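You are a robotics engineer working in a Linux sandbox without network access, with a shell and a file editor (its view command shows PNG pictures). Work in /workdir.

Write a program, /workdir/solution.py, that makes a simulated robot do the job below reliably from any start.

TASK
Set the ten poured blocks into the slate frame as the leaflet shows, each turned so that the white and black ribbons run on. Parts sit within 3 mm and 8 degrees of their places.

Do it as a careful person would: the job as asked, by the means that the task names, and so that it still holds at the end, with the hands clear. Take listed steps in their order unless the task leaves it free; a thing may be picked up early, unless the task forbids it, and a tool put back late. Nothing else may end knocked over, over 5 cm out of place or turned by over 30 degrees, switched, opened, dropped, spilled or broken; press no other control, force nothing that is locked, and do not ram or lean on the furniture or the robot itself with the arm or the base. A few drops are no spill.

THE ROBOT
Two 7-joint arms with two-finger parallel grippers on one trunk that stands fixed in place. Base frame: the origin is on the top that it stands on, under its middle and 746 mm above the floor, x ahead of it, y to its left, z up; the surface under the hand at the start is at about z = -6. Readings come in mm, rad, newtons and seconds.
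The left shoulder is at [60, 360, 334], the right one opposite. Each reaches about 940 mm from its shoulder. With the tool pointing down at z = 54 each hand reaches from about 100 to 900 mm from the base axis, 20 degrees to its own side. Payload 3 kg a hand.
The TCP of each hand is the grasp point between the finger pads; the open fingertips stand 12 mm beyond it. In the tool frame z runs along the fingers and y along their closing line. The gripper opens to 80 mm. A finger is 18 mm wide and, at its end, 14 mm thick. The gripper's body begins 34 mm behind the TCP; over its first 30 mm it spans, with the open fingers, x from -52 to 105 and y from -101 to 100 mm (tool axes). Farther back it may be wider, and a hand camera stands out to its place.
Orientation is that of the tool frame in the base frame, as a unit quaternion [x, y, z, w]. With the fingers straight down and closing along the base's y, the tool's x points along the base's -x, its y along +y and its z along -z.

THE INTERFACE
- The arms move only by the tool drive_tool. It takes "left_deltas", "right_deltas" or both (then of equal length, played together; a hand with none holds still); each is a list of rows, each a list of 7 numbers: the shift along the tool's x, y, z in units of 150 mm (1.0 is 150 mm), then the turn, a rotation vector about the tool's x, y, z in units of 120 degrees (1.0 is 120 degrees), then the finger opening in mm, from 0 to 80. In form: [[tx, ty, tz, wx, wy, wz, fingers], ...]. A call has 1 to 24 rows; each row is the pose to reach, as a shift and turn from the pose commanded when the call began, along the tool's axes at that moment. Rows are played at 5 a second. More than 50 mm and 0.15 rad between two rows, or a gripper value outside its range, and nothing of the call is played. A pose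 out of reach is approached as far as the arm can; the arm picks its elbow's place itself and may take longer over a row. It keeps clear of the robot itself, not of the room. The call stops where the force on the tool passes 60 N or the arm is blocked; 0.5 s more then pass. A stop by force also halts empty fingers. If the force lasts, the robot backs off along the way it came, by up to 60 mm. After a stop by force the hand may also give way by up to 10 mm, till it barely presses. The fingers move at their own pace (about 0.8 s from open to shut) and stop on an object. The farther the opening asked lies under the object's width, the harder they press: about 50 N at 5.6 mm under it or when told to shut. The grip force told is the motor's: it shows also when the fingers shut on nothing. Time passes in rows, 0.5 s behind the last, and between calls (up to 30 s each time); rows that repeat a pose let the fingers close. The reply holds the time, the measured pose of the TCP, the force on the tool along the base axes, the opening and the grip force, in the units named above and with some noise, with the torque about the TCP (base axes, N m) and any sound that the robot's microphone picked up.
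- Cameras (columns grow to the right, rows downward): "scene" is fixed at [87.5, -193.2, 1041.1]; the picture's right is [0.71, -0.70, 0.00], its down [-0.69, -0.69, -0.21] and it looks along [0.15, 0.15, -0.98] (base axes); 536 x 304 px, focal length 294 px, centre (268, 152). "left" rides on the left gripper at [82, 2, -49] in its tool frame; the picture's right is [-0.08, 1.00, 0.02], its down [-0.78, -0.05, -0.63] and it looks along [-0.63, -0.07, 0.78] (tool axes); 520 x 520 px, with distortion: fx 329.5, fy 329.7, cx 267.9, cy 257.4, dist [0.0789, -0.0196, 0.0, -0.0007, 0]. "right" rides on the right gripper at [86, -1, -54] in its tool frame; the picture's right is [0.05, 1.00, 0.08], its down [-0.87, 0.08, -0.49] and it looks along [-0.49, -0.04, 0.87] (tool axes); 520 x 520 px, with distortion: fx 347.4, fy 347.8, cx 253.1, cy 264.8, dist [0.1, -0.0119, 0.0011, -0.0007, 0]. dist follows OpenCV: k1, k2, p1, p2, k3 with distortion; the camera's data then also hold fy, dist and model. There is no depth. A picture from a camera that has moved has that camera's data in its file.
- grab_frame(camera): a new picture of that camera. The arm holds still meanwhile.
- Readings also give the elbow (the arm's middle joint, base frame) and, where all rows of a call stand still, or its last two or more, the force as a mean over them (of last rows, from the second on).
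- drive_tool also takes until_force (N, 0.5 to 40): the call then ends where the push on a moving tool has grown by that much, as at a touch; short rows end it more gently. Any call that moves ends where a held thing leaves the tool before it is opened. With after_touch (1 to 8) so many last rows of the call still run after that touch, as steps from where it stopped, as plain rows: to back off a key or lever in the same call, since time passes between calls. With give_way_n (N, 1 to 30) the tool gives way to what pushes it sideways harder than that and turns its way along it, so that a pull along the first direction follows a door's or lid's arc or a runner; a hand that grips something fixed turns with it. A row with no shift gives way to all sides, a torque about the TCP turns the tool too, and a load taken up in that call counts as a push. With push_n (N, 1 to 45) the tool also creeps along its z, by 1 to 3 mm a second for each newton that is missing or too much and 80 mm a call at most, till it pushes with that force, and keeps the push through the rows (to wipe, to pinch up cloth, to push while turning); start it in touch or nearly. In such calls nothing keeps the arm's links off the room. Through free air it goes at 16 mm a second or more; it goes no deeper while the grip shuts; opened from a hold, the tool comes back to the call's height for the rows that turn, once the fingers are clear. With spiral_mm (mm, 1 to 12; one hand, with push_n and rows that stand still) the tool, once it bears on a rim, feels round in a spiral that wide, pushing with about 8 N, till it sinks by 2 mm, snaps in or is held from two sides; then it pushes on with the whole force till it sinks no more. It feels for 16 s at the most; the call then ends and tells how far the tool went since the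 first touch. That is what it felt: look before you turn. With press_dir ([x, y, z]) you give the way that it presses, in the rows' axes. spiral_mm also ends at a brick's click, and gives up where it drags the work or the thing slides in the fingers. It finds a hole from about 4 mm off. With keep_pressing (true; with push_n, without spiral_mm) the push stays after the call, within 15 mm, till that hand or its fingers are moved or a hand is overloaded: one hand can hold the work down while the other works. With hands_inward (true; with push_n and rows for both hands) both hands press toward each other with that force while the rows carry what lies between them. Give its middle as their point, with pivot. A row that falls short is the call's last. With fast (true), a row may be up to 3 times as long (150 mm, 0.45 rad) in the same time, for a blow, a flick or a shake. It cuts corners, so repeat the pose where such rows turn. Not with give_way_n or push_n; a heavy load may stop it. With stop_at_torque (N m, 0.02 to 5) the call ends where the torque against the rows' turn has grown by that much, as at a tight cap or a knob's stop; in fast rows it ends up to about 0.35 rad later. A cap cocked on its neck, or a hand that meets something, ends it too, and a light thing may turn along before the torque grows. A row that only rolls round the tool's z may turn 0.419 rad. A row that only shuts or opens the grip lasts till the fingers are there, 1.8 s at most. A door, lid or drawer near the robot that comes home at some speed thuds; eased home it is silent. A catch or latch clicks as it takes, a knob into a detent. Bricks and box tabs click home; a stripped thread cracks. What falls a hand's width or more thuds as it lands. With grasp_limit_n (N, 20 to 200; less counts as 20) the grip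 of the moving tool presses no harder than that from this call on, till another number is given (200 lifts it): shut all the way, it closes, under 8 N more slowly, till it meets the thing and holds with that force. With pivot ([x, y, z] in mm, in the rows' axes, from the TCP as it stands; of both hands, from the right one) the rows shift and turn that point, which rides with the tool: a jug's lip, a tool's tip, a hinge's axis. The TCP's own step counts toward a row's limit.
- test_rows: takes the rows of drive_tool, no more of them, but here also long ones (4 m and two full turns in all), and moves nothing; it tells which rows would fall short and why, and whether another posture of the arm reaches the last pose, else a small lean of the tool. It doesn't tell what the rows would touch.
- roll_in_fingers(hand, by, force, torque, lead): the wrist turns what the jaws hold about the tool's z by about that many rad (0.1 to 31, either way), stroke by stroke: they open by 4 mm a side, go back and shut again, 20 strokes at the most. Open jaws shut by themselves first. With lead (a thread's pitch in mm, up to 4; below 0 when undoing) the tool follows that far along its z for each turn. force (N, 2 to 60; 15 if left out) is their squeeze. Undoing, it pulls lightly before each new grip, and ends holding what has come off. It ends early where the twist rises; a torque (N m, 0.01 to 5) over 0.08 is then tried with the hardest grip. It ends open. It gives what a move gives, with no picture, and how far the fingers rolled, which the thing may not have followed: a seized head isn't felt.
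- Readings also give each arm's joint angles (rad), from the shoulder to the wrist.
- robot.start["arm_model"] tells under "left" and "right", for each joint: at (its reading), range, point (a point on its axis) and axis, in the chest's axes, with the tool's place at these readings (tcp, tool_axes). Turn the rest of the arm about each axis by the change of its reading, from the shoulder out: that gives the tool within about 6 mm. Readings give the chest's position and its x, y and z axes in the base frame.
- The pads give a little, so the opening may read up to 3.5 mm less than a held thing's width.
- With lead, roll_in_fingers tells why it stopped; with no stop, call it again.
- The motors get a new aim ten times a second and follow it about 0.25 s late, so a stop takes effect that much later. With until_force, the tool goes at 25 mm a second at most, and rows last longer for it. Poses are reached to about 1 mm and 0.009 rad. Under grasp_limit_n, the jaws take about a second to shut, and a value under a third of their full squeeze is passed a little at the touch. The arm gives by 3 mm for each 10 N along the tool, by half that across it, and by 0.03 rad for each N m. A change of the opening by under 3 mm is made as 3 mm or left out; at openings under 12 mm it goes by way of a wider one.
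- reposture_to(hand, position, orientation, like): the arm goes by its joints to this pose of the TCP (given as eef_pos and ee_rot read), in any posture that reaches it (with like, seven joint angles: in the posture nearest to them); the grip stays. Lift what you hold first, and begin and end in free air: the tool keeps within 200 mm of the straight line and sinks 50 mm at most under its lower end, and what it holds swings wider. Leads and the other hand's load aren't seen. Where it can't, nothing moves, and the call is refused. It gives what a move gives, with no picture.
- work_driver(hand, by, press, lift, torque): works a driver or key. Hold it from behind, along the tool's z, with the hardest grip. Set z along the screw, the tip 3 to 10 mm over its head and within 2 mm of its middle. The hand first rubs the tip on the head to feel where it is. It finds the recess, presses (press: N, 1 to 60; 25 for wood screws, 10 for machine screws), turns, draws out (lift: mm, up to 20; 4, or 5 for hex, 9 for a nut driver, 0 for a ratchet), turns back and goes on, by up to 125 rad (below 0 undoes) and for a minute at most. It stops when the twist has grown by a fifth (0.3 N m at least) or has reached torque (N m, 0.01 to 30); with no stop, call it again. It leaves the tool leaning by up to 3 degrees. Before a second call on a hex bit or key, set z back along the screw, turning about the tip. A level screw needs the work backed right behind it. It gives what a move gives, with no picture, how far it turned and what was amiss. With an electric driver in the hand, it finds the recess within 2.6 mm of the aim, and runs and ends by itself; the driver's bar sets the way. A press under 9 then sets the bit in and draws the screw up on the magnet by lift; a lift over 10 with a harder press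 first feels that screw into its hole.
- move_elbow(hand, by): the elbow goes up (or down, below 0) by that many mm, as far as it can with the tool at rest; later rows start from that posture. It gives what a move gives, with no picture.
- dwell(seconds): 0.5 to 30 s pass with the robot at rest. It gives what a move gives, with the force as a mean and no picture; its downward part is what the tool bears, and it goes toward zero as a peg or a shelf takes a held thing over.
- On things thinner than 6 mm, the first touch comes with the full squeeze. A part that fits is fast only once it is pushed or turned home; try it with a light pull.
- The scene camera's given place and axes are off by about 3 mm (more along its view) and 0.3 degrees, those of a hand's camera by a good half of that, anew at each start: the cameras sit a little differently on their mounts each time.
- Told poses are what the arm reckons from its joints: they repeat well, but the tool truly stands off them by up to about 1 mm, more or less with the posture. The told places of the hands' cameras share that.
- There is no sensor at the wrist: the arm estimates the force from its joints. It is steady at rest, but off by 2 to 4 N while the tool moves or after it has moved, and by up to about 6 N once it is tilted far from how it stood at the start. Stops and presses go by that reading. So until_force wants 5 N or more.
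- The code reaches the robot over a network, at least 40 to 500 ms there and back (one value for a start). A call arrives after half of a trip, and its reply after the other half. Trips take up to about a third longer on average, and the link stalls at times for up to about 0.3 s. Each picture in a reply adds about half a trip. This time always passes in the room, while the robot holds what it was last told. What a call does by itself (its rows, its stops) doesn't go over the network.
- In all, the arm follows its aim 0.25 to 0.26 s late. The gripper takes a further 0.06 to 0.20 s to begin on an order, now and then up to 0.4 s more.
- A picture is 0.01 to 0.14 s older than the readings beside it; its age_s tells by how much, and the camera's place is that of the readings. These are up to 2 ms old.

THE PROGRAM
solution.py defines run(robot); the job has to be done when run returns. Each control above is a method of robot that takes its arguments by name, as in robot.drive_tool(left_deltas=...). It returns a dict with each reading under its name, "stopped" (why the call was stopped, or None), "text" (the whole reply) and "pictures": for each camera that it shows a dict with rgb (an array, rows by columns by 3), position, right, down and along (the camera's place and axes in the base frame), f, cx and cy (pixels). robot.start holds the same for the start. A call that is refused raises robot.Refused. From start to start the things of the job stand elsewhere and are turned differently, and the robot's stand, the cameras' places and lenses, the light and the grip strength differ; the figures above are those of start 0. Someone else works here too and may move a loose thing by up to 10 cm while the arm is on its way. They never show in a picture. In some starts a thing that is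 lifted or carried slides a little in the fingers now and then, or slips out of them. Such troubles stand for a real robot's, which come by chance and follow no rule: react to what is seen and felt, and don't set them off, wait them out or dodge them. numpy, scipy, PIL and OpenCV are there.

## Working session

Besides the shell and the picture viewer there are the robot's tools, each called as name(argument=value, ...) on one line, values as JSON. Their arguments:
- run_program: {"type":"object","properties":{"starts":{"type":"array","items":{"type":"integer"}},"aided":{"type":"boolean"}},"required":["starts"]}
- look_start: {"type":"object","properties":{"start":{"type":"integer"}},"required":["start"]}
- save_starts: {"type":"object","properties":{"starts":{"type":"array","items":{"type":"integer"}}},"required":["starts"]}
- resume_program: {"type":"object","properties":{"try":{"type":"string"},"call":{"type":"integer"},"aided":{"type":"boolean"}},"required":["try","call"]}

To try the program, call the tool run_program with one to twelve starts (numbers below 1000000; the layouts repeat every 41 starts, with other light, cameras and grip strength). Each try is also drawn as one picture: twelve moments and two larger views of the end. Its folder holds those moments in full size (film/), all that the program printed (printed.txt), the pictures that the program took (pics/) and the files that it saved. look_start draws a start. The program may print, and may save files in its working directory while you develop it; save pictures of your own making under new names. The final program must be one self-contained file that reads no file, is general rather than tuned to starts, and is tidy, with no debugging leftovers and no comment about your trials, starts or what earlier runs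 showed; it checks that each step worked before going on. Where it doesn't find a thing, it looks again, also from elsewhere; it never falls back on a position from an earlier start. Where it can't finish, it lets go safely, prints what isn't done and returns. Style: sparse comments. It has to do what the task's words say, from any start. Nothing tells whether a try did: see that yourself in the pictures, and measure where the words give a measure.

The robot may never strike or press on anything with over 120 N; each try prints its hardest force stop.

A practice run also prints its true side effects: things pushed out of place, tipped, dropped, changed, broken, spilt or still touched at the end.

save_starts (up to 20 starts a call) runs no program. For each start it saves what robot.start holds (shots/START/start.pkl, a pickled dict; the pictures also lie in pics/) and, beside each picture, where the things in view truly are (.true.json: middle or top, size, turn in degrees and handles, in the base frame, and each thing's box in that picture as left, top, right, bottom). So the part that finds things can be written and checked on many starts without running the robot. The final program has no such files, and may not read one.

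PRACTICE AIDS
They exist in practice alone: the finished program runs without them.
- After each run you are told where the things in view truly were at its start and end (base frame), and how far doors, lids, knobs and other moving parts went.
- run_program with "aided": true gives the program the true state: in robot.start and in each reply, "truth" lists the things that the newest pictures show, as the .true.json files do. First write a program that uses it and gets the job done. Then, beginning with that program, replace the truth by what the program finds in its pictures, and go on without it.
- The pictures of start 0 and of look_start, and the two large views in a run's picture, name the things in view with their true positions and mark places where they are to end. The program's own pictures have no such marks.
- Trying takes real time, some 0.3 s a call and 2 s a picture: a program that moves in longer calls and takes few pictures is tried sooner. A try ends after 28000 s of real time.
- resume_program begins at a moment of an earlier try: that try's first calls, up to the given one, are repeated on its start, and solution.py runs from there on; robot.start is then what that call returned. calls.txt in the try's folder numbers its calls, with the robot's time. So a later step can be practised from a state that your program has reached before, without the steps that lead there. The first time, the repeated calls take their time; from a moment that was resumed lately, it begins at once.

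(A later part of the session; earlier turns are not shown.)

```bash
cd /workdir; cat src/a_head.py src/b_motion.py
```

```text
"""Sets the ten poured blocks into the slate frame as the leaflet shows.

Lengths are in mm and angles in rad, in the base frame. A tool pose is [x, y, z, yaw, lean];
a positive lean raises the camera's side of the hand. A block's place is
[x, y, z, yaw, cant, roll], with z at its lowest point; cant and roll are 0 when it lies face up.
"""
from collections import Counter
from contextlib import suppress
from copy import copy
from itertools import chain, product

import cv2
import numpy as np
from scipy.optimize import least_squares
from scipy.spatial.transform import Rotation

HANDS = ("left", "right")

# Proportions of the set, in block widths. The frame's x runs along it, its y away from the brass plate.
LOW, TALL = 0.391, 0.719
RIM, FLOOR = 0.406, 0.234
SLAB = np.array([3.109, 1.5])
POCKET, PITCH = 0.523, 1.172
POCKETS = np.array([[PITCH * (column - 2), y] for column in range(5) for y in (0.734, -0.438)])
BRASS, BRASS_AT, BRASS_TOP = np.array([0.76, 0.129]), np.array([0, -1.241]), 0.431

# A block has the number of its pocket. The leaflet's steps: the low blocks chequerwise, then the tall ones.
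STEPS = ((8, 7, 4, 3, 0), (9, 6, 5, 2, 1))
HEIGHTS = np.array([LOW if k in STEPS[0] else TALL for k in range(10)])
NAMES = [("low " if k in STEPS[0] else "tall ") + ("purple", "blue", "green", "yellow", "red")[k // 2] for k in range(10)]

# Proportions of the leaflet, in its widths.
LEAFLET_DEPTH, LEAFLET_SLOPE, LEAFLET_HEIGHT = 0.468, np.pi / 3, 0.632
PANEL_AT, PANEL_UNIT = np.array([0.24, 0.1675]), 0.0706  # its view from above, and a block's width there

TIP = 12.0


def other(hand):
    return HANDS[hand == "left"]


def wrap(angle):
    return (angle + np.pi) % (2 * np.pi) - np.pi


def turn(yaw):
    c, s = np.cos(yaw), np.sin(yaw)
    return np.array([[c, -s, 0], [s, c, 0], [0, 0, 1]])


def tool_axes(pose):
    """The tool's axes as columns, for one pose or an array of them."""
    cy, sy, cl, sl = np.cos(pose[..., 3]), np.sin(pose[..., 3]), np.cos(pose[..., 4]), np.sin(pose[..., 4])
    entries = [-cy * cl, -sy, -cy * sl, -sy * cl, cy, -sy * sl, sl, 0 * sl, -cl]
    return np.stack(entries, -1).reshape(*pose.shape[:-1], 3, 3)


def pose_of(position, axes):
    return np.r_[position, np.arctan2(-axes[0, 1], axes[1, 1]), np.arctan2(axes[2, 0], -axes[2, 2])]


def block_axes(place):
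    return Rotation.from_euler("ZXY", place[3:]).as_matrix() if is_tumbled(place) else turn(place[3])


def is_tumbled(place):
    return bool(place[4] or place[5])


def readings(axes):
    """The yaws, cants and rolls that describe a tumbled block as rolled about a fairly level side; most level first."""
    found = []
    for quarters in range(4):
        x, y, z = (axes @ turn(quarters * np.pi / 2)).T
        roll = wrap(np.arctan2(-x[2], z[2]) - np.pi / 2) + np.pi / 2
        if -0.12 < roll < np.pi + 0.12:
            found.append([np.arctan2(-y[0], y[1]), np.arcsin(np.clip(y[2], -1, 1)), roll])
    found.sort(key=lambda angles: abs(angles[1]))
    return found[:1] + [angles for angles in found[1:] if abs(angles[1]) < 0.4]


def apart(place, other_place):
    return np.linalg.norm(place[:2] - other_place[:2])


def is_near(place, other_place, distance, angle=None):
    return apart(place, other_place) < distance and (angle is None or abs(wrap(place[3] - other_place[3])) < angle)


def raised(pose, by):
    return np.r_[pose[:2], pose[2] + by, pose[3:]]


def outside(excess):
    """Signed distance to a solid, from how far a point lies beyond each of its bounds."""
    return np.linalg.norm(np.maximum(excess, 0), axis=-1) + np.minimum(excess.max(-1), 0)


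def box_distance(points, centre, half, yaw=0.0):
    return outside(np.abs((points - centre) @ turn(yaw)) - half)


class Scene:
    """What is known of the things on the table."""

    def __init__(self):
        self.table = -5.0
        self.unit = 46.0      # a block's width
        self.frame = None     # x, y, yaw
        self.leaflet = None   # x, y of the middle of its front foot, yaw, width
        self.blocks = {}      # number: place
        self.lost = {}        # number: last known place
        self.seated = set()

    def move_frame(self, frame):
        self.frame = frame
        self.blocks.update({k: self.seat(k) for k in self.seated})

    def seat(self, k):
        x, y, yaw = self.frame
        offset = turn(yaw) @ [*POCKETS[k], FLOOR] * self.unit
        return np.r_[offset + [x, y, self.table], yaw, 0, 0]

    def is_in_seat(self, k, place):
        seat = self.seat(k)
        return is_near(place, seat, 3, 0.1) and abs(place[2] - seat[2]) < 3 and not is_tumbled(place)

    def forget(self, k):
        self.seated.discard(k)
        if k in self.blocks:
            self.lost[k] = self.blocks.pop(k)

    def half_size(self, k):
        return np.array([1, 1, HEIGHTS[k]]) * self.unit / 2

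    def block_box(self, k, place=None):
        place, half = self.blocks[k] if place is None else place, self.half_size(k)
        if is_tumbled(place):
            half = np.abs(turn(-place[3]) @ block_axes(place)) @ half
        return place[:3] + [0, 0, half[2]], half, place[3]

    def place_of(self, k, centre, axes):
        angles = [np.arctan2(-axes[0, 1], axes[1, 1]), 0, 0]
        if axes[2, 2] < np.cos(0.12):
            angles = min(readings(axes), key=lambda reading: abs(wrap(reading[0] - angles[0])))
        place = np.r_[centre, angles]
        return raised(place, -self.block_box(k, place)[1][2])

    def lies_plainly(self, k):
        return self.blocks[k][2] < self.table + 5 and not is_tumbled(self.blocks[k])

    def frame_box(self):
        half = np.append(SLAB, RIM / 2) * self.unit
        return np.append(self.frame[:2], self.table + half[2]), half, self.frame[2]

    def boxes(self, without=None):
        boxes = [self.block_box(k) for k in self.blocks if k != without]
        return boxes + ([self.frame_box()] if self.frame is not None else [])

    def leaflet_distance(self, points):
        """Distance to the leaflet and to the wall, which may stand right behind it."""
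        x, y, yaw, width = self.leaflet
        side, back, up = np.moveaxis((points - [x, y, self.table]) @ turn(yaw), -1, 0)
        face = np.maximum(up * np.cos(LEAFLET_SLOPE) - back * np.sin(LEAFLET_SLOPE), up - LEAFLET_HEIGHT * width)
        wedge = outside(np.stack([np.abs(side) - width / 2, np.maximum(face, -back)], -1))
        return np.minimum(wedge, LEAFLET_DEPTH * width - back)


# ---------------------------------------------------------------- arms and paths

# Balls (x, y, z, radius) that cover the hand and wrist in the tool's axes, and the robot's fixed parts.
HAND_BALLS = np.array([[0, y, z, 24] for y in range(-80, 81, 32) for z in (-57, -91)]
                      + [[-38, 0, -62, 19], [-38, 0, -72, 19], [88, 0, -66, 21], [55, 0, -84, 12],
                         [-22, 62, -135, 27], [0, 0, -140, 46], [0, 0, -192, 48], [0, 0, -243, 48]], float)
COLUMN_BALLS = np.array([[60, y, z, 62] for y in (-360, 360) for z in range(150, 271, 40)], float)
MAST_BALLS = np.array([[0, 0, 10, 50], [0, 0, 45, 42]]
                      + [[18 - 0.21 * z, 0, z, 16] for z in (*range(120, 420, 25), *range(420, 1000, 45))], float)
MAST_PLATE = np.array([-17.0, 0, 95]), np.array([93.0, 26, 11])
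FOOT_RADIUS, FOOT_HEIGHT = 105.0, 150.0

ROOM_GAP = 10.0
TIP_GAP = 3.0  # the fingertips never touch the frame
ROW_SHIFT, ROW_TURN = 45.0, 0.135


def finger_balls(opening):
    outline = [(x, out, 9, 3) for x in (-6, 0, 6) for out in (3, 11)]
    outline += [(x, out, z, 4) for x in (-5, 5) for out, z in ((11, -2), (14, -12), (19, -24))]
    return np.array([[x, side * (opening / 2 + out), z, r] for x, out, z, r in outline for side in (-1, 1)])


def tip_depth(lean):
    """How far the fingertips' lowest corner lies under the TCP."""
    return TIP * np.cos(lean) + 9 * abs(np.sin(lean))


def place_balls(balls, poses):
    return poses[..., None, :3] + balls[:, :3] @ np.swapaxes(tool_axes(poses), -1, -2)


def ball_gap(centres, radii, balls):
    """Smallest gap between each set of moving balls and the fixed ones."""
    flat, fixed = centres.reshape(-1, 3).astype(np.float32), balls.astype(np.float32)
    squares = (flat ** 2).sum(1)[:, None] - 2 * flat @ fixed[:, :3].T + (fixed[:, :3] ** 2).sum(1)
    gaps = (np.sqrt(np.maximum(squares, 0)) - fixed[:, 3]).min(1)
    return (gaps.reshape(centres.shape[:-1]) - radii).min(-1)


def row_count(start, end):
    step = end - start
    return np.maximum(np.linalg.norm(step[..., :3], axis=-1) / ROW_SHIFT, np.linalg.norm(step[..., 3:], axis=-1) / ROW_TURN)


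class Arm:
    """Kinematics of one arm, for many postures at once."""

    LINK_RADII = np.array([60, 60, 62, 62, 60, 60, 60, 58, 55, 52, 52], float)

    def __init__(self, name, start):
        model, chest = start["arm_model"][name], np.array(start["chest position"])
        self.name = name
        self.at = np.array(model["at"])
        self.limits = np.array(model["range"]).T
        self.axis = np.array(model["axis"])
        self.point = np.array(model["point"]) + chest
        self.tcp = np.array(model["tcp"]) + chest
        self.tool = np.array(model["tool_axes"]).T
        self.cross = np.array([np.cross(np.eye(3), axis) for axis in self.axis])
        self.base = self.point[0, :2]

    def forward(self, joints):
        rotation, shift = np.eye(3)[None], np.zeros((len(joints), 3))
        points, axes = np.empty((2, len(joints), 7, 3))
        for i, angle in enumerate((joints - self.at).T[:, :, None, None]):
            points[:, i], axes[:, i] = rotation @ self.point[i] + shift, rotation @ self.axis[i]
            cross = self.cross[i]
            rotation = rotation @ (np.eye(3) + np.sin(angle) * cross + (1 - np.cos(angle)) * (cross @ cross))
            shift = points[:, i] - rotation @ self.point[i]
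        return rotation @ self.tcp + shift, rotation @ self.tool, points, axes

    def follow(self, joints, paths):
        """Joint angles along tool paths by least joint motion, as the robot moves, and each path's worst miss."""
        history, miss = [], np.zeros(len(paths))
        for poses in np.swapaxes(paths, 0, 1):
            wanted = tool_axes(poses)
            for _ in range(2):
                tcp, tool, points, axes = self.forward(joints)
                error = np.hstack([poses[:, :3] - tcp, 100 * np.cross(tool, wanted, axis=1).sum(2)])
                jacobian = np.concatenate([np.cross(axes, tcp[:, None] - points), 200 * axes], 2)
                step = self.least_step(jacobian, error)
                bounded = np.clip(joints + step, *self.limits) - joints
                stuck = np.abs(bounded - step) > 1e-9
                if stuck.any():
                    bounded *= stuck
                    rest = error - np.einsum("nj,nji->ni", bounded, jacobian)
                    step = bounded + self.least_step(jacobian * ~stuck[..., None], rest)
                joints = np.clip(joints + step, *self.limits)
            miss = np.maximum(miss, np.linalg.norm(error, axis=1))
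            history.append(joints)
        return np.stack(history, 1), miss

    @staticmethod
    def least_step(jacobian, error):
        square = np.swapaxes(jacobian, 1, 2) @ jacobian + 4 * np.eye(6)
        return np.clip((jacobian @ np.linalg.solve(square, error[..., None]))[..., 0], -0.5, 0.5)

    def balls(self, joints, carried):
        """Centres of the balls on the links, followed by those of the balls that the tool carries."""
        tcp, tool, points, axes = self.forward(joints)
        shoulder, upper, elbow, wrist = points[:, 1], points[:, 2] - points[:, 1], points[:, 3], points[:, 5]
        back = axes[:, 4] * np.sign(np.sum(axes[:, 4] * (elbow - wrist), 1))[:, None]
        links = [shoulder + 68 * axes[:, 1], shoulder - 68 * axes[:, 1], shoulder + 0.4 * upper, shoulder + 0.8 * upper,
                 elbow + 55 * axes[:, 3], elbow - 55 * axes[:, 3], wrist + 270 * back,
                 wrist + 180 * back + 30 * axes[:, 5], wrist + 90 * back + 60 * axes[:, 5],
                 wrist + 75 * axes[:, 5], wrist]
        centres = np.hstack([np.stack(links, 1), tcp[:, None] + carried[:, :3] @ np.swapaxes(tool, 1, 2)])
        return centres, np.append(self.LINK_RADII, carried[:, 3])


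class Route:
    def __init__(self, cost, waypoints, joints):
        self.cost, self.waypoints, self.joints = cost, waypoints, joints


class Planner:
    """Finds tool paths that the arm can follow clear of the room and of the robot itself."""

    STEPS_PER_LEG = 12

    def __init__(self, scene, arms):
        self.scene, self.arms = scene, arms
        self.random = np.random.default_rng(0)

    def fixed_gap(self, centres, radii):
        off_axis = np.min([np.linalg.norm(centres[..., :2] - arm.base, axis=-1) for arm in self.arms.values()], 0)
        foot = outside(np.stack([off_axis - FOOT_RADIUS, centres[..., 2] - FOOT_HEIGHT], -1))
        solid = (np.minimum(foot, box_distance(centres, *MAST_PLATE)) - radii).min(-1)
        return np.minimum(ball_gap(centres, radii, np.vstack([MAST_BALLS, COLUMN_BALLS])), solid)

    def room_gap(self, centres, radii):
        if self.scene.leaflet is None:
            return np.full(centres.shape[:-2], 1e3)
        return (self.scene.leaflet_distance(centres) - radii).min(-1)

    def hand_gap(self, pose, opening, without):
        """Gap that hand and fingers keep to everything but one block."""
        balls = np.vstack([HAND_BALLS, finger_balls(opening)])
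        centres, radii = place_balls(balls, pose), balls[:, 3]
        gaps = [(box_distance(centres, *box) - radii).min() for box in self.scene.boxes(without)]
        return min(*gaps, gaps[-1] - TIP_GAP / 2, (centres[:, 2] - radii).min() - self.scene.table,
                   self.room_gap(centres, radii) - ROOM_GAP + 2, self.fixed_gap(centres, radii) + 1)

    def way_out(self, place, margin):
        """The level shift that brings a block out from under an arm's foot, which overhangs the table."""
        base = min((arm.base for arm in self.arms.values()), key=lambda base: np.linalg.norm(place[:2] - base))
        away = place[:2] - base
        distance = outside(np.abs(away @ turn(place[3])[:2, :2]) - self.scene.unit / 2)
        return np.r_[away / np.linalg.norm(away) * max(0, FOOT_RADIUS + margin - distance), 0, 0, 0]

    def gaps(self, hand, joints, other_joints, loaded):
        arm = self.arms[hand]
        between = [[0, 0, 18, 0.75 * self.scene.unit]] if loaded else [[0, y, 0, 16] for y in (-36, 36)]
        centres, radii = arm.balls(joints, np.vstack([HAND_BALLS, between]))
        links = len(arm.LINK_RADII)
        height = (centres[:, :links, 2] - radii[:links]).min(1) - self.scene.table
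        room = np.minimum(self.room_gap(centres[:, 2:], radii[2:]), height - 60)
        other_centres, other_radii = self.arms[other(hand)].balls(other_joints[None], HAND_BALLS)
        own = np.linalg.norm(centres[:, :4, None] - centres[:, None, links - 2:], axis=-1)
        robot = np.min([self.fixed_gap(centres[:, 3:], radii[3:]),
                        ball_gap(centres[:, 3:], radii[3:], np.column_stack([other_centres[0], other_radii])),
                        (own - radii[:4, None] - radii[links - 2:]).min((1, 2))], 0)
        return room - ROOM_GAP, robot

    def is_roomy(self, hand, joints):
        centres, radii = self.arms[hand].balls(joints[None], HAND_BALLS)
        return self.room_gap(centres[:, 2:], radii[2:])[0] > 40

    def swing_is_clear(self, hand, start, goal, other_joints):
        way = np.linspace(start, goal, 40)
        room, robot = self.gaps(hand, way, other_joints, False)
        centres, radii = self.arms[hand].balls(way, np.vstack([HAND_BALLS, finger_balls(80)]))
        lowest = (centres[..., 2] - radii).min(1)
        return all(gap.min() > min(wanted, gap[0] - 1) for gap, wanted in ((room, 25), (robot, 15), (lowest, 90)))

    def detours(self, hand, start, goal, count):
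        """Pairs of poses to pass between start and goal: the straight way first, then ever wider ones."""
        base = self.arms[hand].base
        middle = (start + goal) / 2
        outward = (middle[:2] - base) / np.linalg.norm(middle[:2] - base)
        hub = np.array([*(base + 430 * outward), middle[2]])
        pairs = [(start + (goal - start) / 3, goal - (goal - start) / 3),
                 (np.r_[hub, start[3:]], np.r_[hub, goal[3:]]),
                 (np.r_[start[:2], max(start[2], 190), start[3:]], np.r_[goal[:2], max(goal[2], 190), goal[3:]])]
        while len(pairs) < count:
            shares = np.sort(self.random.uniform(0, 1, (2, 2)), 0)[:, [0, 0, 0, 1, 1]]
            pair = start + (goal - start) * shares
            pair[:, :2] += self.random.normal(0, 1, (2, 2)) * self.random.choice([30, 70, 130])
            pair[:, 2] += self.random.choice([0, 0, 80, 200])
            pairs.append(pair)
        return pairs[:count]

    def routes(self, hand, trips, other_joints, loaded=False, detours=3):
        """For each trip (joints, start, goal, last), the routes by way of goal to last, best first."""
        owners, waypoints = [], []
        for i, (_, start, goal, last) in enumerate(trips):
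            short = wrap(goal[3] - start[3])
            for spin in (short, short - np.copysign(2 * np.pi, short)):
                if abs(spin) < 5.6:
                    end = np.r_[goal[:3], start[3] + spin, goal[4]]
                    for pair in self.detours(hand, start, end, detours):
                        owners.append(i)
                        waypoints.append([start, *pair, end, end + last - goal])
        found = [[] for _ in trips]
        for first in range(0, len(owners), 150):
            batch = slice(first, first + 150)
            joints = np.array([trips[i][0] for i in owners[batch]])
            for i, route in zip(owners[batch], self.rate(hand, joints, np.array(waypoints[batch]), other_joints, loaded)):
                if route:
                    found[i].append(route)
        return [sorted(routes, key=lambda route: route.cost) for routes in found]

    def rate(self, hand, joints, waypoints, other_joints, loaded):
        arm, steps = self.arms[hand], self.STEPS_PER_LEG
        shares = np.arange(1, steps + 1)[:, None] / steps
        paths = waypoints[:, :-1, None] + np.diff(waypoints, axis=1)[:, :, None] * shares
        history, miss = arm.follow(joints, paths.reshape(len(joints), -1, 5))
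        history = np.concatenate([joints[:, None], history], 1)
        for n, way in enumerate(waypoints):
            folded = history[n, 3 * steps:, 3].max() > arm.limits[1, 3] - 0.07
            if miss[n] > 8 or folded or np.abs(np.diff(history[n], axis=0)).max() > 0.55:
                yield None
                continue
            room, robot = self.gaps(hand, history[n], other_joints, loaded)
            if room.min() < min(0, room[0] - 1) or robot.min() < min(0, robot[0] - 1):
                yield None
                continue
            slack = np.minimum(history[n] - arm.limits[0], arm.limits[1] - history[n]).min(1)
            strain = 0.5 * np.maximum(25 - room, 0) + 0.6 * np.maximum(20 - robot, 0) + 120 * np.maximum(0.15 - slack, 0)
            strain += 60 * np.maximum(0.9 - history[n, :, 3], 0) + 80 * np.maximum(0.45 - history[n, :, 5], 0)  # stretched elbow, wrist
            cost = row_count(way[:-1], way[1:]).sum() + strain[steps // 2:].max() + strain[-1] + strain.mean()
            yield Route(cost, way[1:], history[n, 3 * steps])


class Grip:
    """A way to take a block: from which side, with what lean, how far off its middle and how deep."""

    def __init__(self, side, lean, shift, deep):
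        self.side, self.lean, self.shift, self.deep = side, lean, shift, deep

    def pose(self, scene, k, place):
        height = HEIGHTS[k] * scene.unit
        depth = min(height - 5, 17) if self.deep else (0.175 if HEIGHTS[k] == LOW else 0.25) * scene.unit
        yaw = place[3] + self.side * np.pi / 2
        ahead = turn(yaw)[:2, 0] * (self.shift + 6 * np.sin(self.lean))
        return np.r_[place[:2] + ahead, place[2] + height - depth + tip_depth(self.lean), yaw, self.lean]

    def hover(self, scene, k, place, slanted):
        """The pose above the grip in which the block clears all others."""
        pose = self.pose(scene, k, place)
        rise = scene.table + (FLOOR + TALL) * scene.unit + 12 - place[2]
        pose[:2] += slanted * rise * np.tan(pose[4]) * turn(pose[3])[:2, 0]
        return raised(pose, max(rise, 30))


class Tipping(Grip):
    """A way to take a tumbled block at a point in its own axes, so that it rolls as the hand leans."""

    def __init__(self, side, lean, point, roll):
        super().__init__(side, lean, np.linalg.norm(point), True)
        self.point, self.roll = point, roll

    def pose(self, scene, k, place):
        lean = self.lean + (1 - self.side) * (place[5] - self.roll)
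        pose = np.r_[scene.block_box(k, place)[0] + block_axes(place) @ self.point, place[3] + self.side * np.pi / 2, lean]
        pose[:3] -= 6 * tool_axes(pose)[:, 2]
        return pose

    def hover(self, scene, k, place, slanted):
        return raised(super().hover(scene, k, place, slanted), 15)
```

```bash
cd /workdir; cat src/c1_core.py; sed -n 1,300p src/c2_eyes.py
```

```text
# ---------------------------------------------------------------- pictures and edges

# A finger as a chain of convex parts in the tool's axes, with y counted outward from its pad.
FINGER_LEVELS = [[[x, y, z] for x in (-wide, wide) for y in (inner, outer)]
                 for z, wide, inner, outer in ((13, 11, -2, 16), (-11, 12, -2, 22), (-26, 14, 10, 36), (-40, 16, 10, 44))]
FINGER_PARTS = np.array([lower + upper for lower, upper in zip(FINGER_LEVELS, FINGER_LEVELS[1:])], float)


def corners(half):
    return np.array([[-1, -1], [1, -1], [1, 1], [-1, 1]]) * half


def ring(centre, half, z):
    """The four sides of a level rectangle."""
    points = np.column_stack([centre + corners(half), np.full(4, z)])
    return np.stack([points, np.roll(points, -1, 0)], 1)


def pieces(edges, length):
    """Cuts edges into pieces of about that length, leaving out their very ends."""
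    cut = []
    for start, end in edges:
        size = np.linalg.norm(end - start)
        points = start + np.linspace(0.03, size - 0.03, max(1, round(size / length)) + 1)[:, None] * (end - start) / size
        cut.extend(zip(points[:-1], points[1:]))
    return np.array(cut)


def halves(edges):
    middles = edges.mean(1)
    return np.concatenate([np.stack([edges[:, 0], middles], 1), np.stack([middles, edges[:, 1]], 1)])


def behind_box(points, eye, centre, half, axes):
    """Which points a box hides from the eye."""
    start = (eye - centre) @ axes
    bounds = (np.stack([-half, half]) - start) / ((points - eye) @ axes + 1e-9)[..., None, :]
    enter, leave = bounds.min(-2).max(-1), bounds.max(-2).min(-1)
    return (enter < leave) & (enter < 1) & (leave > 0)


def remap(image, pixels, border=cv2.BORDER_REPLICATE):
    count = pixels.size // 2
    table = np.resize(pixels.astype(np.float32), (count // 500 + 1, 500, 2))
    values = cv2.remap(image, table, None, cv2.INTER_LINEAR, borderMode=border)
    return values.reshape(-1, *image.shape[2:])[:count].reshape(pixels.shape[:-1] + image.shape[2:])


class View:
    """A picture of a hand's camera. Its mount holds the shift and turn that correct the camera's told place."""

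    def __init__(self, picture, hand, state, mount):
        self.hand, self.mount = hand, mount
        self.rgb = picture["rgb"].astype(np.float32)
        self.soft = cv2.GaussianBlur(self.rgb, None, 1.3)
        self.log = cv2.GaussianBlur(np.log(self.rgb + 15), None, 0.7)
        self.eye = np.array(picture["position"], float)
        self.axes = np.array([picture[name] for name in ("right", "down", "along")], float)
        self.focal = np.array([picture["f"], picture.get("fy", picture["f"])])
        self.middle = np.array([picture["cx"], picture["cy"]])
        self.distortion = picture.get("dist", np.zeros(5))
        self.tcp = np.array(state[hand + "_eef_pos"])
        self.tool = Rotation.from_quat(state[hand + "_ee_rot"]).as_matrix()
        self.free = np.ones(self.rgb.shape[:2], np.uint8)
        for side, part in product((-1, 1), FINGER_PARTS):
            outline = (part + [0, state[hand + "_opening"] / 2, 0]) * [1, side, 1]
            pixels = self.project(outline @ self.tool.T + self.tcp)
            cv2.fillConvexPoly(self.free, cv2.convexHull(np.int32(pixels)), 0)

    def unmasked(self):
        view = copy(self)
        view.free = np.ones_like(self.free)
        return view

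    def project(self, points, mount=None):
        mount = self.mount if mount is None else mount
        local = (points - self.eye) @ self.axes.T
        local = local + np.cross(mount[3:], local) + mount[:3]
        x, y = np.moveaxis(np.clip(local[..., :2] / np.maximum(local[..., 2:], 1e-3), -1.6, 1.6), -1, 0)
        k1, k2, p1, p2, k3 = self.distortion
        square = np.minimum(x * x + y * y, 2)
        radial = 1 + square * (k1 + square * (k2 + square * k3))
        bent = [x * radial + 2 * p1 * x * y + p2 * (square + 2 * x * x), y * radial + p1 * (square + 2 * y * y) + 2 * p2 * x * y]
        return np.stack(bent, -1) * self.focal + self.middle

    def shows(self, pixels):
        return remap(self.free, pixels, cv2.BORDER_CONSTANT) > 0

    def flatten(self, origin, across, down, columns, rows):
        """The picture on a grid in a plane, and where it is valid."""
        grid = origin + np.arange(columns)[:, None] * across + np.arange(rows)[:, None, None] * down
        pixels = self.project(grid)
        valid = self.shows(pixels)
        steps = np.linalg.norm(np.diff(pixels, axis=1), axis=-1)[valid[:, 1:]]
        blur = 0.4 * np.median(steps) if steps.size else 0
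        return remap(cv2.GaussianBlur(self.rgb, None, blur) if blur > 0.5 else self.rgb, pixels), valid

    def edge_peaks(self, ends, reach):
        """Offsets and weights of the straight colour steps that run alongside each piece."""
        along = ends[:, 1] - ends[:, 0]
        normals = along[:, ::-1] * [1, -1] / np.linalg.norm(along, axis=1)[:, None]
        offsets = np.arange(-reach - 2, reach + 3)
        points = ends[:, :1] + np.linspace(0, 1, 9)[:, None] * along[:, None]
        pixels = points[:, :, None] + offsets[:, None] * normals[:, None, None]
        colours = remap(self.log, pixels)
        slopes = (colours[:, :, 2:] - colours[:, :, :-2]) / 2
        strength = np.linalg.norm(slopes.mean(1), axis=-1)
        scatter = np.linalg.norm(slopes.std(1), axis=-1)
        before, here, after = strength[:, :-2], strength[:, 1:-1], strength[:, 2:]
        peak = (here > before) & (here >= after) & self.shows(pixels).all(1)[:, 2:-2]
        shift = np.clip((after - before) / (2 * (2 * here - before - after) + 1e-9), -0.5, 0.5)
        weights = peak * here ** 2 / (here ** 2 + 2 * scatter[:, 1:-1] ** 2 + 0.015 ** 2)
        return normals, offsets[2:-2] + shift, weights


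def fit_edges(views, outline, guess, spread, tries=0, reach=5):
    """Fits a model to the edges in the views.

    outline(parameters) gives the ends of the model's visible pieces in each view. With tries, so many
    parameter sets within the spread round the guess are rated first. Returns the parameters and the
    share of the pieces that lie on an edge.
    """
    best = np.zeros(len(guess))
    for reach, tries, widths in ((reach, tries, (2.5, 1.8, 1.2, 1.0)), (4, 0, (1.2, 1.0, 0.8, 0.8))):
        ends = outline(guess + best * spread)
        found = [view.edge_peaks(part, reach) for view, part in zip(views, ends) if len(part)]
        if not found:
            return guess, 0.0
        normals, offsets, weights = (np.concatenate(part) for part in zip(*found))
        strongest = np.argsort(-weights, 1)[:, :max(3, reach // 2)]
        offsets, weights = np.take_along_axis(offsets, strongest, 1), np.take_along_axis(weights, strongest, 1)
        middles = np.concatenate(ends).mean(1)
        moved = [np.concatenate(outline(guess + (best + step) * spread)).mean(1) for step in 0.01 * np.eye(len(guess))]
        slopes = ((np.array(moved) - middles) * normals).sum(-1) / 0.01
        offsets = offsets + (best @ slopes)[:, None]

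        def votes(trials, width):
            misses = offsets - (trials @ slopes)[..., None]
            return misses, weights * np.exp(-0.5 * (misses / width) ** 2)

        trials = best[None]
        if tries:
            trials = np.random.default_rng(0).normal(0, 1, (tries, len(guess))) * np.linspace(0, 1.2, tries)[:, None] ** 0.5
            scores = np.concatenate([votes(part, 2.5)[1].max(-1).sum(-1) for part in np.array_split(trials, tries // 200 + 1)])
            trials = trials[np.argsort(0.2 * (trials ** 2).sum(1) - scores)[:40]]
        for width in widths:
            misses, vote = votes(trials, width)
            chosen = vote.argmax(-1)[..., None]
            miss, vote = np.take_along_axis(misses, chosen, -1)[..., 0], np.take_along_axis(vote, chosen, -1)[..., 0]
            weighted = slopes * vote[:, None] / 0.7 ** 2
            trials = trials + np.linalg.solve(weighted @ slopes.T + np.eye(len(guess)), weighted @ miss[..., None] - trials[..., None])[..., 0]
        support = votes(trials, 1.0)[1].max(-1)
        winner = np.argmax(support.sum(1) - 0.2 * (trials ** 2).sum(1))
        best = trials[winner]
    return guess + best * spread, support[winner].mean()


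# ---------------------------------------------------------------- finding things

SLAB_INSIDE = np.array(list(product(np.linspace(-2.95, 2.95, 7), (-1.36, -0.6, 0.4, 1.36))))
SLAB_AROUND = pieces(ring(0, SLAB + 0.2, 0), 0.8).mean(1)[:, :2]
PANEL_EDGES = pieces(np.concatenate([ring(0, SLAB, 0), ring(BRASS_AT, BRASS, 0)]
                                    + [ring(pocket, 0.495, 0) for pocket in POCKETS]), 0.8)[..., :2]
TOP_EDGES = pieces(np.concatenate([ring(0, SLAB, RIM), ring(BRASS_AT, BRASS, BRASS_TOP)]
                                  + [ring(pocket, POCKET, RIM) for pocket in POCKETS]), 0.35)
FOOT_EDGES = pieces(ring(0, SLAB, 0), 0.35)
FLOOR_EDGES = pieces(ring(0, POCKET, FLOOR), 0.35)
ROUNDING = 0.024  # of a block's edges
MOUNT_SPREAD, POSE_SPREAD = np.repeat([1.1, 0.002], 3), np.repeat([0.4, 0.0007], 3)

# A block's face is compared on a disc of points, which fits on it at any turn.
FACE_STEPS, FACE_YAWS = 15, np.arange(36) * np.pi / 18
DISC = np.array([(x, y) for y in range(-7, 8) for x in range(-7, 8) if x * x + y * y <= 50]) / FACE_STEPS
LEVELS = (FLOOR, RIM, FLOOR + LOW, FLOOR + TALL)  # where a block's underside can rest on the frame
SURE, LIKELY, DOUBTFUL, POSSIBLE = 0.85, 0.77, 0.68, 0.57  # likenesses of a face
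TABLE_CORNERS = np.array([[-100, -600], [920, 740]])
TABLE_GRID = np.array(list(product(range(100, 600, 15), range(-400, 560, 15), [0])), float)

# A cube's corners, its sides' normals with the face first, and points on these sides.
CUBE = np.array(list(product((-1, 1), repeat=3)))
SIDES = np.array([np.roll([0, 0, sign], axis) for axis in range(3) for sign in (1, -1)])
SKIN = np.array([[np.roll([u, v, sign], axis) for u, v in product((-0.85, -0.3, 0.3, 0.85), repeat=2)]
                 for axis in range(3) for sign in (1, -1)])
ON_A_LEVEL, ANY_WAY = np.array([1, 1, 0, 0, 0, 1]), np.ones(6)  # the shifts and turns that are free
SHADING = np.linalg.qr(np.column_stack([np.tile(np.eye(3), (len(DISC), 1)), np.repeat(DISC, 3, 0)]))[0].astype(np.float32)


def describe(faces):
    """Each face's pattern, as a unit vector free of shading in which colour counts most, and its tint."""
    faces = np.sqrt(faces + 5)
    mean = faces.mean(1)
    patterns = (faces - 0.55 * faces.mean(2, keepdims=True)).reshape(len(faces), -1)
    patterns -= patterns @ SHADING @ SHADING.T
    return patterns / (np.linalg.norm(patterns, axis=1, keepdims=True) + 1e-3), mean / mean.mean(1, keepdims=True) - 1


def block_edges(height, eye):
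    """The pieces of a rounded block's outline and creases that show from the eye, in its own axes."""
    inner = np.array([0.5, 0.5, height / 2]) - ROUNDING
    top, bottom = ring(0, inner[:2], inner[2]), ring(0, inner[:2], -inner[2])
    edges = pieces(np.concatenate([top, bottom, np.stack([bottom[:, 0], top[:, 0]], 1)]), 0.2)
    middles = edges.mean(1)
    normals = np.sign(middles) * np.isclose(np.abs(middles), inner)
    facing = normals * (eye - middles)
    sides = (facing > 0).sum(1, keepdims=True)
    outward = normals * np.where(sides == 2, 1, np.abs(facing).sum(1, keepdims=True) - np.abs(facing))
    return (edges + ROUNDING * (outward / np.linalg.norm(outward, axis=1, keepdims=True))[:, None])[sides[:, 0] > 0]


def on_leaflet(points, leaflets, table):
    """Where points of the view from above lie, for one leaflet (x, y, yaw, width) or an array of them."""
    x, y, yaw, width = np.moveaxis(leaflets, -1, 0)[..., None]
    side, up = (PANEL_AT + PANEL_UNIT * points).T
    side, back, up = side * width, up * width * np.cos(LEAFLET_SLOPE), up * width * np.sin(LEAFLET_SLOPE)
    return np.stack([x + side * np.cos(yaw) - back * np.sin(yaw), y + side * np.sin(yaw) + back * np.cos(yaw), table + up], -1)


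def on_frame(points, frames, table):
    """Where points of the frame's top lie, for an array of frames (x, y, yaw, block width)."""
    x, y, yaw, unit = np.moveaxis(frames, -1, 0)[..., None]
    side, back = points[:, 0] * unit, points[:, 1] * unit
    return np.stack([x + side * np.cos(yaw) - back * np.sin(yaw), y + side * np.sin(yaw) + back * np.cos(yaw),
                     table + RIM * unit + 0 * side], -1)


def find_slabs(views, cues, place, size, yaws, hidden):
    """Likely places (x, y, yaw, size) of a dark slab on light ground. place(points, places) lays its points out."""
    points = np.vstack([SLAB_INSIDE, SLAB_AROUND])
    pattern = np.r_[-np.ones(len(SLAB_INSIDE)), np.ones(len(SLAB_AROUND))].astype(np.float32)
    images = [[cv2.GaussianBlur(cue, None, 1.5) for cue in cues(*cv2.split(view.log))] for view in views]

    def rate(middles):
        places = middles.copy()
        places[:, :2] = 2 * middles[:, :2] - place(np.zeros((1, 2)), middles)[:, 0, :2]
        laid, total = place(points, places), 0
        for view, layers in zip(views, images):
            pixels = view.project(laid)
            seen = view.shows(pixels)
            count = seen.sum(1, keepdims=True) + 1e-3
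            wanted, *shown = (seen * (values - (seen * values).sum(1, keepdims=True) / count)
                              for values in [pattern] + [remap(layer, pixels) for layer in layers])
            for values in shown:
                likeness = (values * wanted).sum(1) / np.sqrt(((values ** 2).sum(1) + 0.1) * ((wanted ** 2).sum(1) + 1))
                total = total + np.maximum(likeness - 0.2, 0) ** 2 * seen.mean(1) ** 2
        return total, places

    grid = np.array(list(product(np.arange(100, 900, 15.0), np.arange(-600, 700, 15.0), [0], [size])))
    spots = np.column_stack([grid[:, :2], np.full(len(grid), place(np.zeros((1, 2)), grid[:1])[0, 0, 2])])
    darker = np.zeros(len(grid), bool)
    for view, layers in zip(views, images):
        contrast = cv2.blur(sum(layers), (151, 151)) - cv2.blur(sum(layers), (31, 31))
        darker |= (remap(contrast, view.project(spots)) > 0.06) & ~hidden(view, spots)
    if not darker.any():
        return []
    middles = np.concatenate([grid[darker] + [0, 0, yaw, 0] for yaw in yaws])
    scores = np.concatenate([rate(part)[0] for part in np.array_split(middles, len(middles) // 2000 + 1)])
    random, found = np.random.default_rng(0), []
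    for _ in range(6):
        best = middles[scores.argmax()]
        scores[np.linalg.norm(middles[:, :2] - best[:2], axis=1) < 45] = 0
        for share in (1, 0.6, 0.3, 0.15):
            trials = np.vstack([best, best + random.normal(0, share, (250, 4)) * [8, 8, 0.1, 0.05 * size]])
            trials[:, 3] = np.clip(trials[:, 3], 0.85 * size, 1.15 * size)
            rated, places = rate(trials)
            best = trials[rated.argmax()]
        found.append(places[rated.argmax()])
    return found


def facing(view, centres, axes):
    """How squarely each side of each block faces the camera."""
    sight = view.eye - centres
    return np.maximum(np.einsum("ni,nij->nj", sight / np.linalg.norm(sight, axis=1)[:, None], axes) @ SIDES.T, 0)


def evolve(rate, centres, turns, free, random):
    """The best middle and axes after ever finer random changes to the best ones."""
    for keep, share in ((30, 1), (30, 0.8), (20, 0.6), (10, 0.4), (6, 0.25), (2, 0.15), (1, 0)):
        parents = np.resize(np.argsort(-rate(centres, turns.as_matrix()))[:keep], 600)
        change = random.normal(0, share, (600, 6)) * np.repeat([6, 0.25], 3) * free * (np.arange(600) >= keep)[:, None]
        centres, turns = centres[parents] + change[:, :3], Rotation.from_rotvec(change[:, 3:]) * turns[parents]
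    return centres[0], turns[0].as_matrix()


class Load:
    """A block in a hand, with its middle and axes in the tool's axes."""

    def __init__(self, scene, hand, k, grip, pose):
        self.hand, self.k, self.grip, self.source = hand, k, grip, scene.blocks[k]
        tool = tool_axes(pose)
        self.centre = (scene.block_box(k)[0] - pose[:3]) @ tool * [1, 0, 1]
        self.axes = tool.T @ block_axes(np.r_[pose[:3], pose[3] - grip.side * np.pi / 2, 0, self.source[5]])

    def pose(self, scene, place):
        """The tool's pose that puts the block at that place, leaning little more or less than planned."""
        pose = pose_of(scene.block_box(self.k, place)[0], block_axes(place) @ self.axes.T)
        planned = self.grip.pose(scene, self.k, place)[4]
        pose[4] = np.clip(pose[4], planned - 0.15, planned + 0.15)
        pose[:3] -= tool_axes(pose) @ self.centre
        return pose


class Eyes:
    """Measures the scene in the pictures of the hands' cameras."""

    def __init__(self, robot, scene):
        self.robot, self.scene = robot, scene
        self.mounts = {hand: np.zeros(6) for hand in HANDS}
        self.patterns = self.tints = None
        self.certainty = np.zeros(10)

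    def take(self, hand, state):
        return View(self.robot.grab_frame(camera=hand)["pictures"][hand], hand, state, self.mounts[hand])

    def focus(self, hand, distance):
        """A point in the tool's axes that shows near the picture's middle, on the side away from the fingers."""
        start = self.robot.start
        camera = start["pictures"][hand]
        aim = np.array(camera["along"]) - 0.12 * np.array(camera["down"])
        point = camera["position"] + distance * aim / np.linalg.norm(aim)
        return Rotation.from_quat(start[hand + "_ee_rot"]).inv().apply(point - start[hand + "_eef_pos"])

    def behind_leaflet(self, view, points):
        if self.scene.leaflet is None:
            return np.zeros(points.shape[:-1], bool)
        x, y, yaw, width = self.scene.leaflet
        axes = Rotation.from_euler("xz", [LEAFLET_SLOPE, yaw]).as_matrix()
        half = np.array([0.5, 0.37, 0.005]) * width
        return behind_box(points, view.eye, [x, y, self.scene.table] + axes[:, 1] * half[1], half, axes)

    def hidden(self, view, points, without=()):
        covered = ~view.shows(view.project(points)) | self.behind_leaflet(view, points)
        for k in self.scene.blocks.keys() - set(without):
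            centre, half, yaw = self.scene.block_box(k)
            covered |= behind_box(points, view.eye, centre, half + 2, turn(yaw))
        return covered

    # ---- the leaflet

    def fit_leaflet(self, views, guess, spread):
        def lay(leaflet):
            return on_leaflet(PANEL_EDGES.reshape(-1, 2), leaflet[:4], self.scene.table + leaflet[4]).reshape(-1, 2, 3)

        guess = np.append(guess, 0)
        front = turn(guess[2]) @ [0, -np.sin(LEAFLET_SLOPE), np.cos(LEAFLET_SLOPE)]
        sight = [view.eye - lay(guess)[0, 0] for view in views]
        views = [view for view, way in zip(views, sight) if way @ front > 0.3 * np.linalg.norm(way)]
        seen = [view.shows(view.project(lay(guess))).all(1) for view in views]
        if sum(part.mean() for part in seen) < 0.6:
            return guess, 0.0
        return fit_edges(views, lambda leaflet: [view.project(lay(leaflet)[part]) for view, part in zip(views, seen)],
                         guess, spread, 3000, 10)

    def find_leaflet(self, views):
        table = self.scene.table
        guesses = find_slabs(views, lambda r, g, b: [np.minimum(r, np.minimum(g, b))],
                             lambda points, places: on_leaflet(points, places, table), 420, np.arange(-3.4, 0.3, 0.2), self.hidden)
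        fits = [self.fit_leaflet(views, guess, np.array([3, 3, 0.04, 8, 3])) for guess in guesses]
        leaflet, support = max(fits, key=lambda fit: fit[1], default=(None, 0))
        if support > 0.45:
            self.scene.leaflet = leaflet[:4]
        return support > 0.45

    def read_leaflet(self, view):
        """Cuts each block's face out of the leaflet's view from above, and turns it all ways round."""
        spread = np.array([4, 4, 0.03, 8, 0.7])
        leaflet, _ = self.fit_leaflet([view], self.scene.leaflet, 1.5 * spread)
        leaflet, support = self.fit_leaflet([view], leaflet[:4], spread)
        disc = np.concatenate([DISC @ turn(yaw)[:2, :2] for yaw in FACE_YAWS])
        pixels = view.project(np.array([on_leaflet(pocket + disc, leaflet[:4], self.scene.table + leaflet[4]) for pocket in POCKETS]))
        if support < 0.5 or not view.shows(pixels).all():
            return False
        step = np.median(np.linalg.norm(np.diff(pixels[0], axis=0), axis=1))
        faces = remap(cv2.GaussianBlur(view.rgb, None, 0.4 * step), pixels).reshape(-1, len(DISC), 3)
        self.patterns, self.tints = (part.reshape(10, len(FACE_YAWS), -1) for part in describe(faces))
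        self.scene.leaflet = leaflet[:4]
        return True

    # ---- the frame, as x, y, z, yaw and a block's width

    def known_frame(self):
        x, y, yaw = self.scene.frame
        return np.array([x, y, self.scene.table, yaw, self.scene.unit])

    def adopt_frame(self, frame):
        self.scene.table, self.scene.unit = frame[2], frame[4]
        self.scene.move_frame(frame[[0, 1, 3]])

    @staticmethod
    def lay(edges, frame):
        return edges @ turn(frame[3]).T * frame[4] + frame[:3]

    def frame_edges(self, view, frame):
        """The visible pieces of the frame's edges, in its own axes."""
        eye = (view.eye - frame[:3]) @ turn(frame[3]) / frame[4]
        foot = ~behind_box(FOOT_EDGES, eye, np.array([0, 0, RIM / 2]), np.append(SLAB - 0.005, RIM / 2), np.eye(3)).any(1)
        edges = [TOP_EDGES, FOOT_EDGES[foot]]
        for pocket in np.column_stack([POCKETS, np.zeros(10)]):
            at_rim = FLOOR_EDGES + (eye - pocket - FLOOR_EDGES) * (RIM - FLOOR) / (eye[2] - FLOOR)
            edges.append(pocket + FLOOR_EDGES[np.abs(at_rim[..., :2]).max((1, 2)) < POCKET - 0.03])
        edges = halves(np.concatenate(edges)) if eye[2] < 4.5 else np.concatenate(edges)
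        covered = self.hidden(view, self.lay(edges, frame), self.scene.seated)
        for k in self.scene.seated:
            half = np.array([1, 1, HEIGHTS[k]]) / 2
            covered |= behind_box(edges, eye, np.append(POCKETS[k], FLOOR + half[2]), half + 0.035, np.eye(3))
        return edges[~covered.any(1)]

    def shows_frame_well(self, view):
        edges = self.frame_edges(view, self.known_frame())
        lengthwise = np.abs(edges[:, 1, 0] - edges[:, 0, 0]) > 0.01
        return min(lengthwise.sum(), (~lengthwise).sum()) >= 14

    def fit_frame(self, views, guess, spread, tries, reach):
        edges = [self.frame_edges(view, guess) for view in views]
        if sum(map(len, edges)) < 25:
            return guess, 0.0
        return fit_edges(views, lambda frame: [view.project(self.lay(part, frame)) for view, part in zip(views, edges)],
                         guess, spread, tries, reach)

    def track_frame(self, views):
        """Measures the frame anew near its known place."""
        known = self.known_frame()
        frame, support = self.fit_frame(views, known, np.array([1.2, 1.2, 0.7, 0.008, 0]), 800, 8)
        far, far_support = self.fit_frame(views, known, np.array([3.5, 3.5, 0.7, 0.025, 0]), 5000, 26)
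        if far_support > support + 0.08:
            frame, support = self.fit_frame(views, far, np.array([1, 1, 0.5, 0.008, 0]), 0, 4)
        if support > 0.55:
            self.adopt_frame(frame)
        return support > 0.55

    def find_frame(self, views):
        scene = self.scene
        guesses = find_slabs(views, lambda r, g, b: [r, r - b], lambda points, places: on_frame(points, places, scene.table),
                             scene.unit, np.arange(0, np.pi, 0.2), self.hidden)
        guesses = [np.array([x, y, scene.table, yaw + way_round, unit if scene.frame is None else scene.unit])
                   for x, y, yaw, unit in guesses[:4] for way_round in (0, np.pi)]
        spread = np.array([3, 3, 3, 0.03, 1] if scene.frame is None else [4, 4, 0.7, 0.04, 0])
        if scene.frame is not None:
            guesses.append(self.known_frame())
        for view in views if scene.seated else []:
            for _, k, place in self.sightings(view, scene.seated, TABLE_CORNERS, FLOOR)[:3]:
                guesses.append(np.r_[place[:3] - turn(place[3]) @ [*POCKETS[k], FLOOR] * scene.unit, place[3], scene.unit])
        fits = [self.fit_frame(views, guess, spread, 1500, 8) for guess in guesses]
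        if not fits:
            return False
        frame, support = self.unslipped(views, *max(fits, key=lambda fit: fit[1]), spread)
        if support > 0.6:
            self.adopt_frame(frame)
        return support > 0.6

    def unslipped(self, views, frame, support, spread):
        """The pockets also fit a column or a row off, or turned end for end: picks the best of these."""
        fits = [(frame, support)]
        for column, row, flipped in product(range(-2, 3), (-1, 0, 1), (0, 1)):
            shift = turn(frame[3]) @ [column * PITCH, row * PITCH + flipped * POCKETS[:2, 1].sum(), 0] * frame[4]
```

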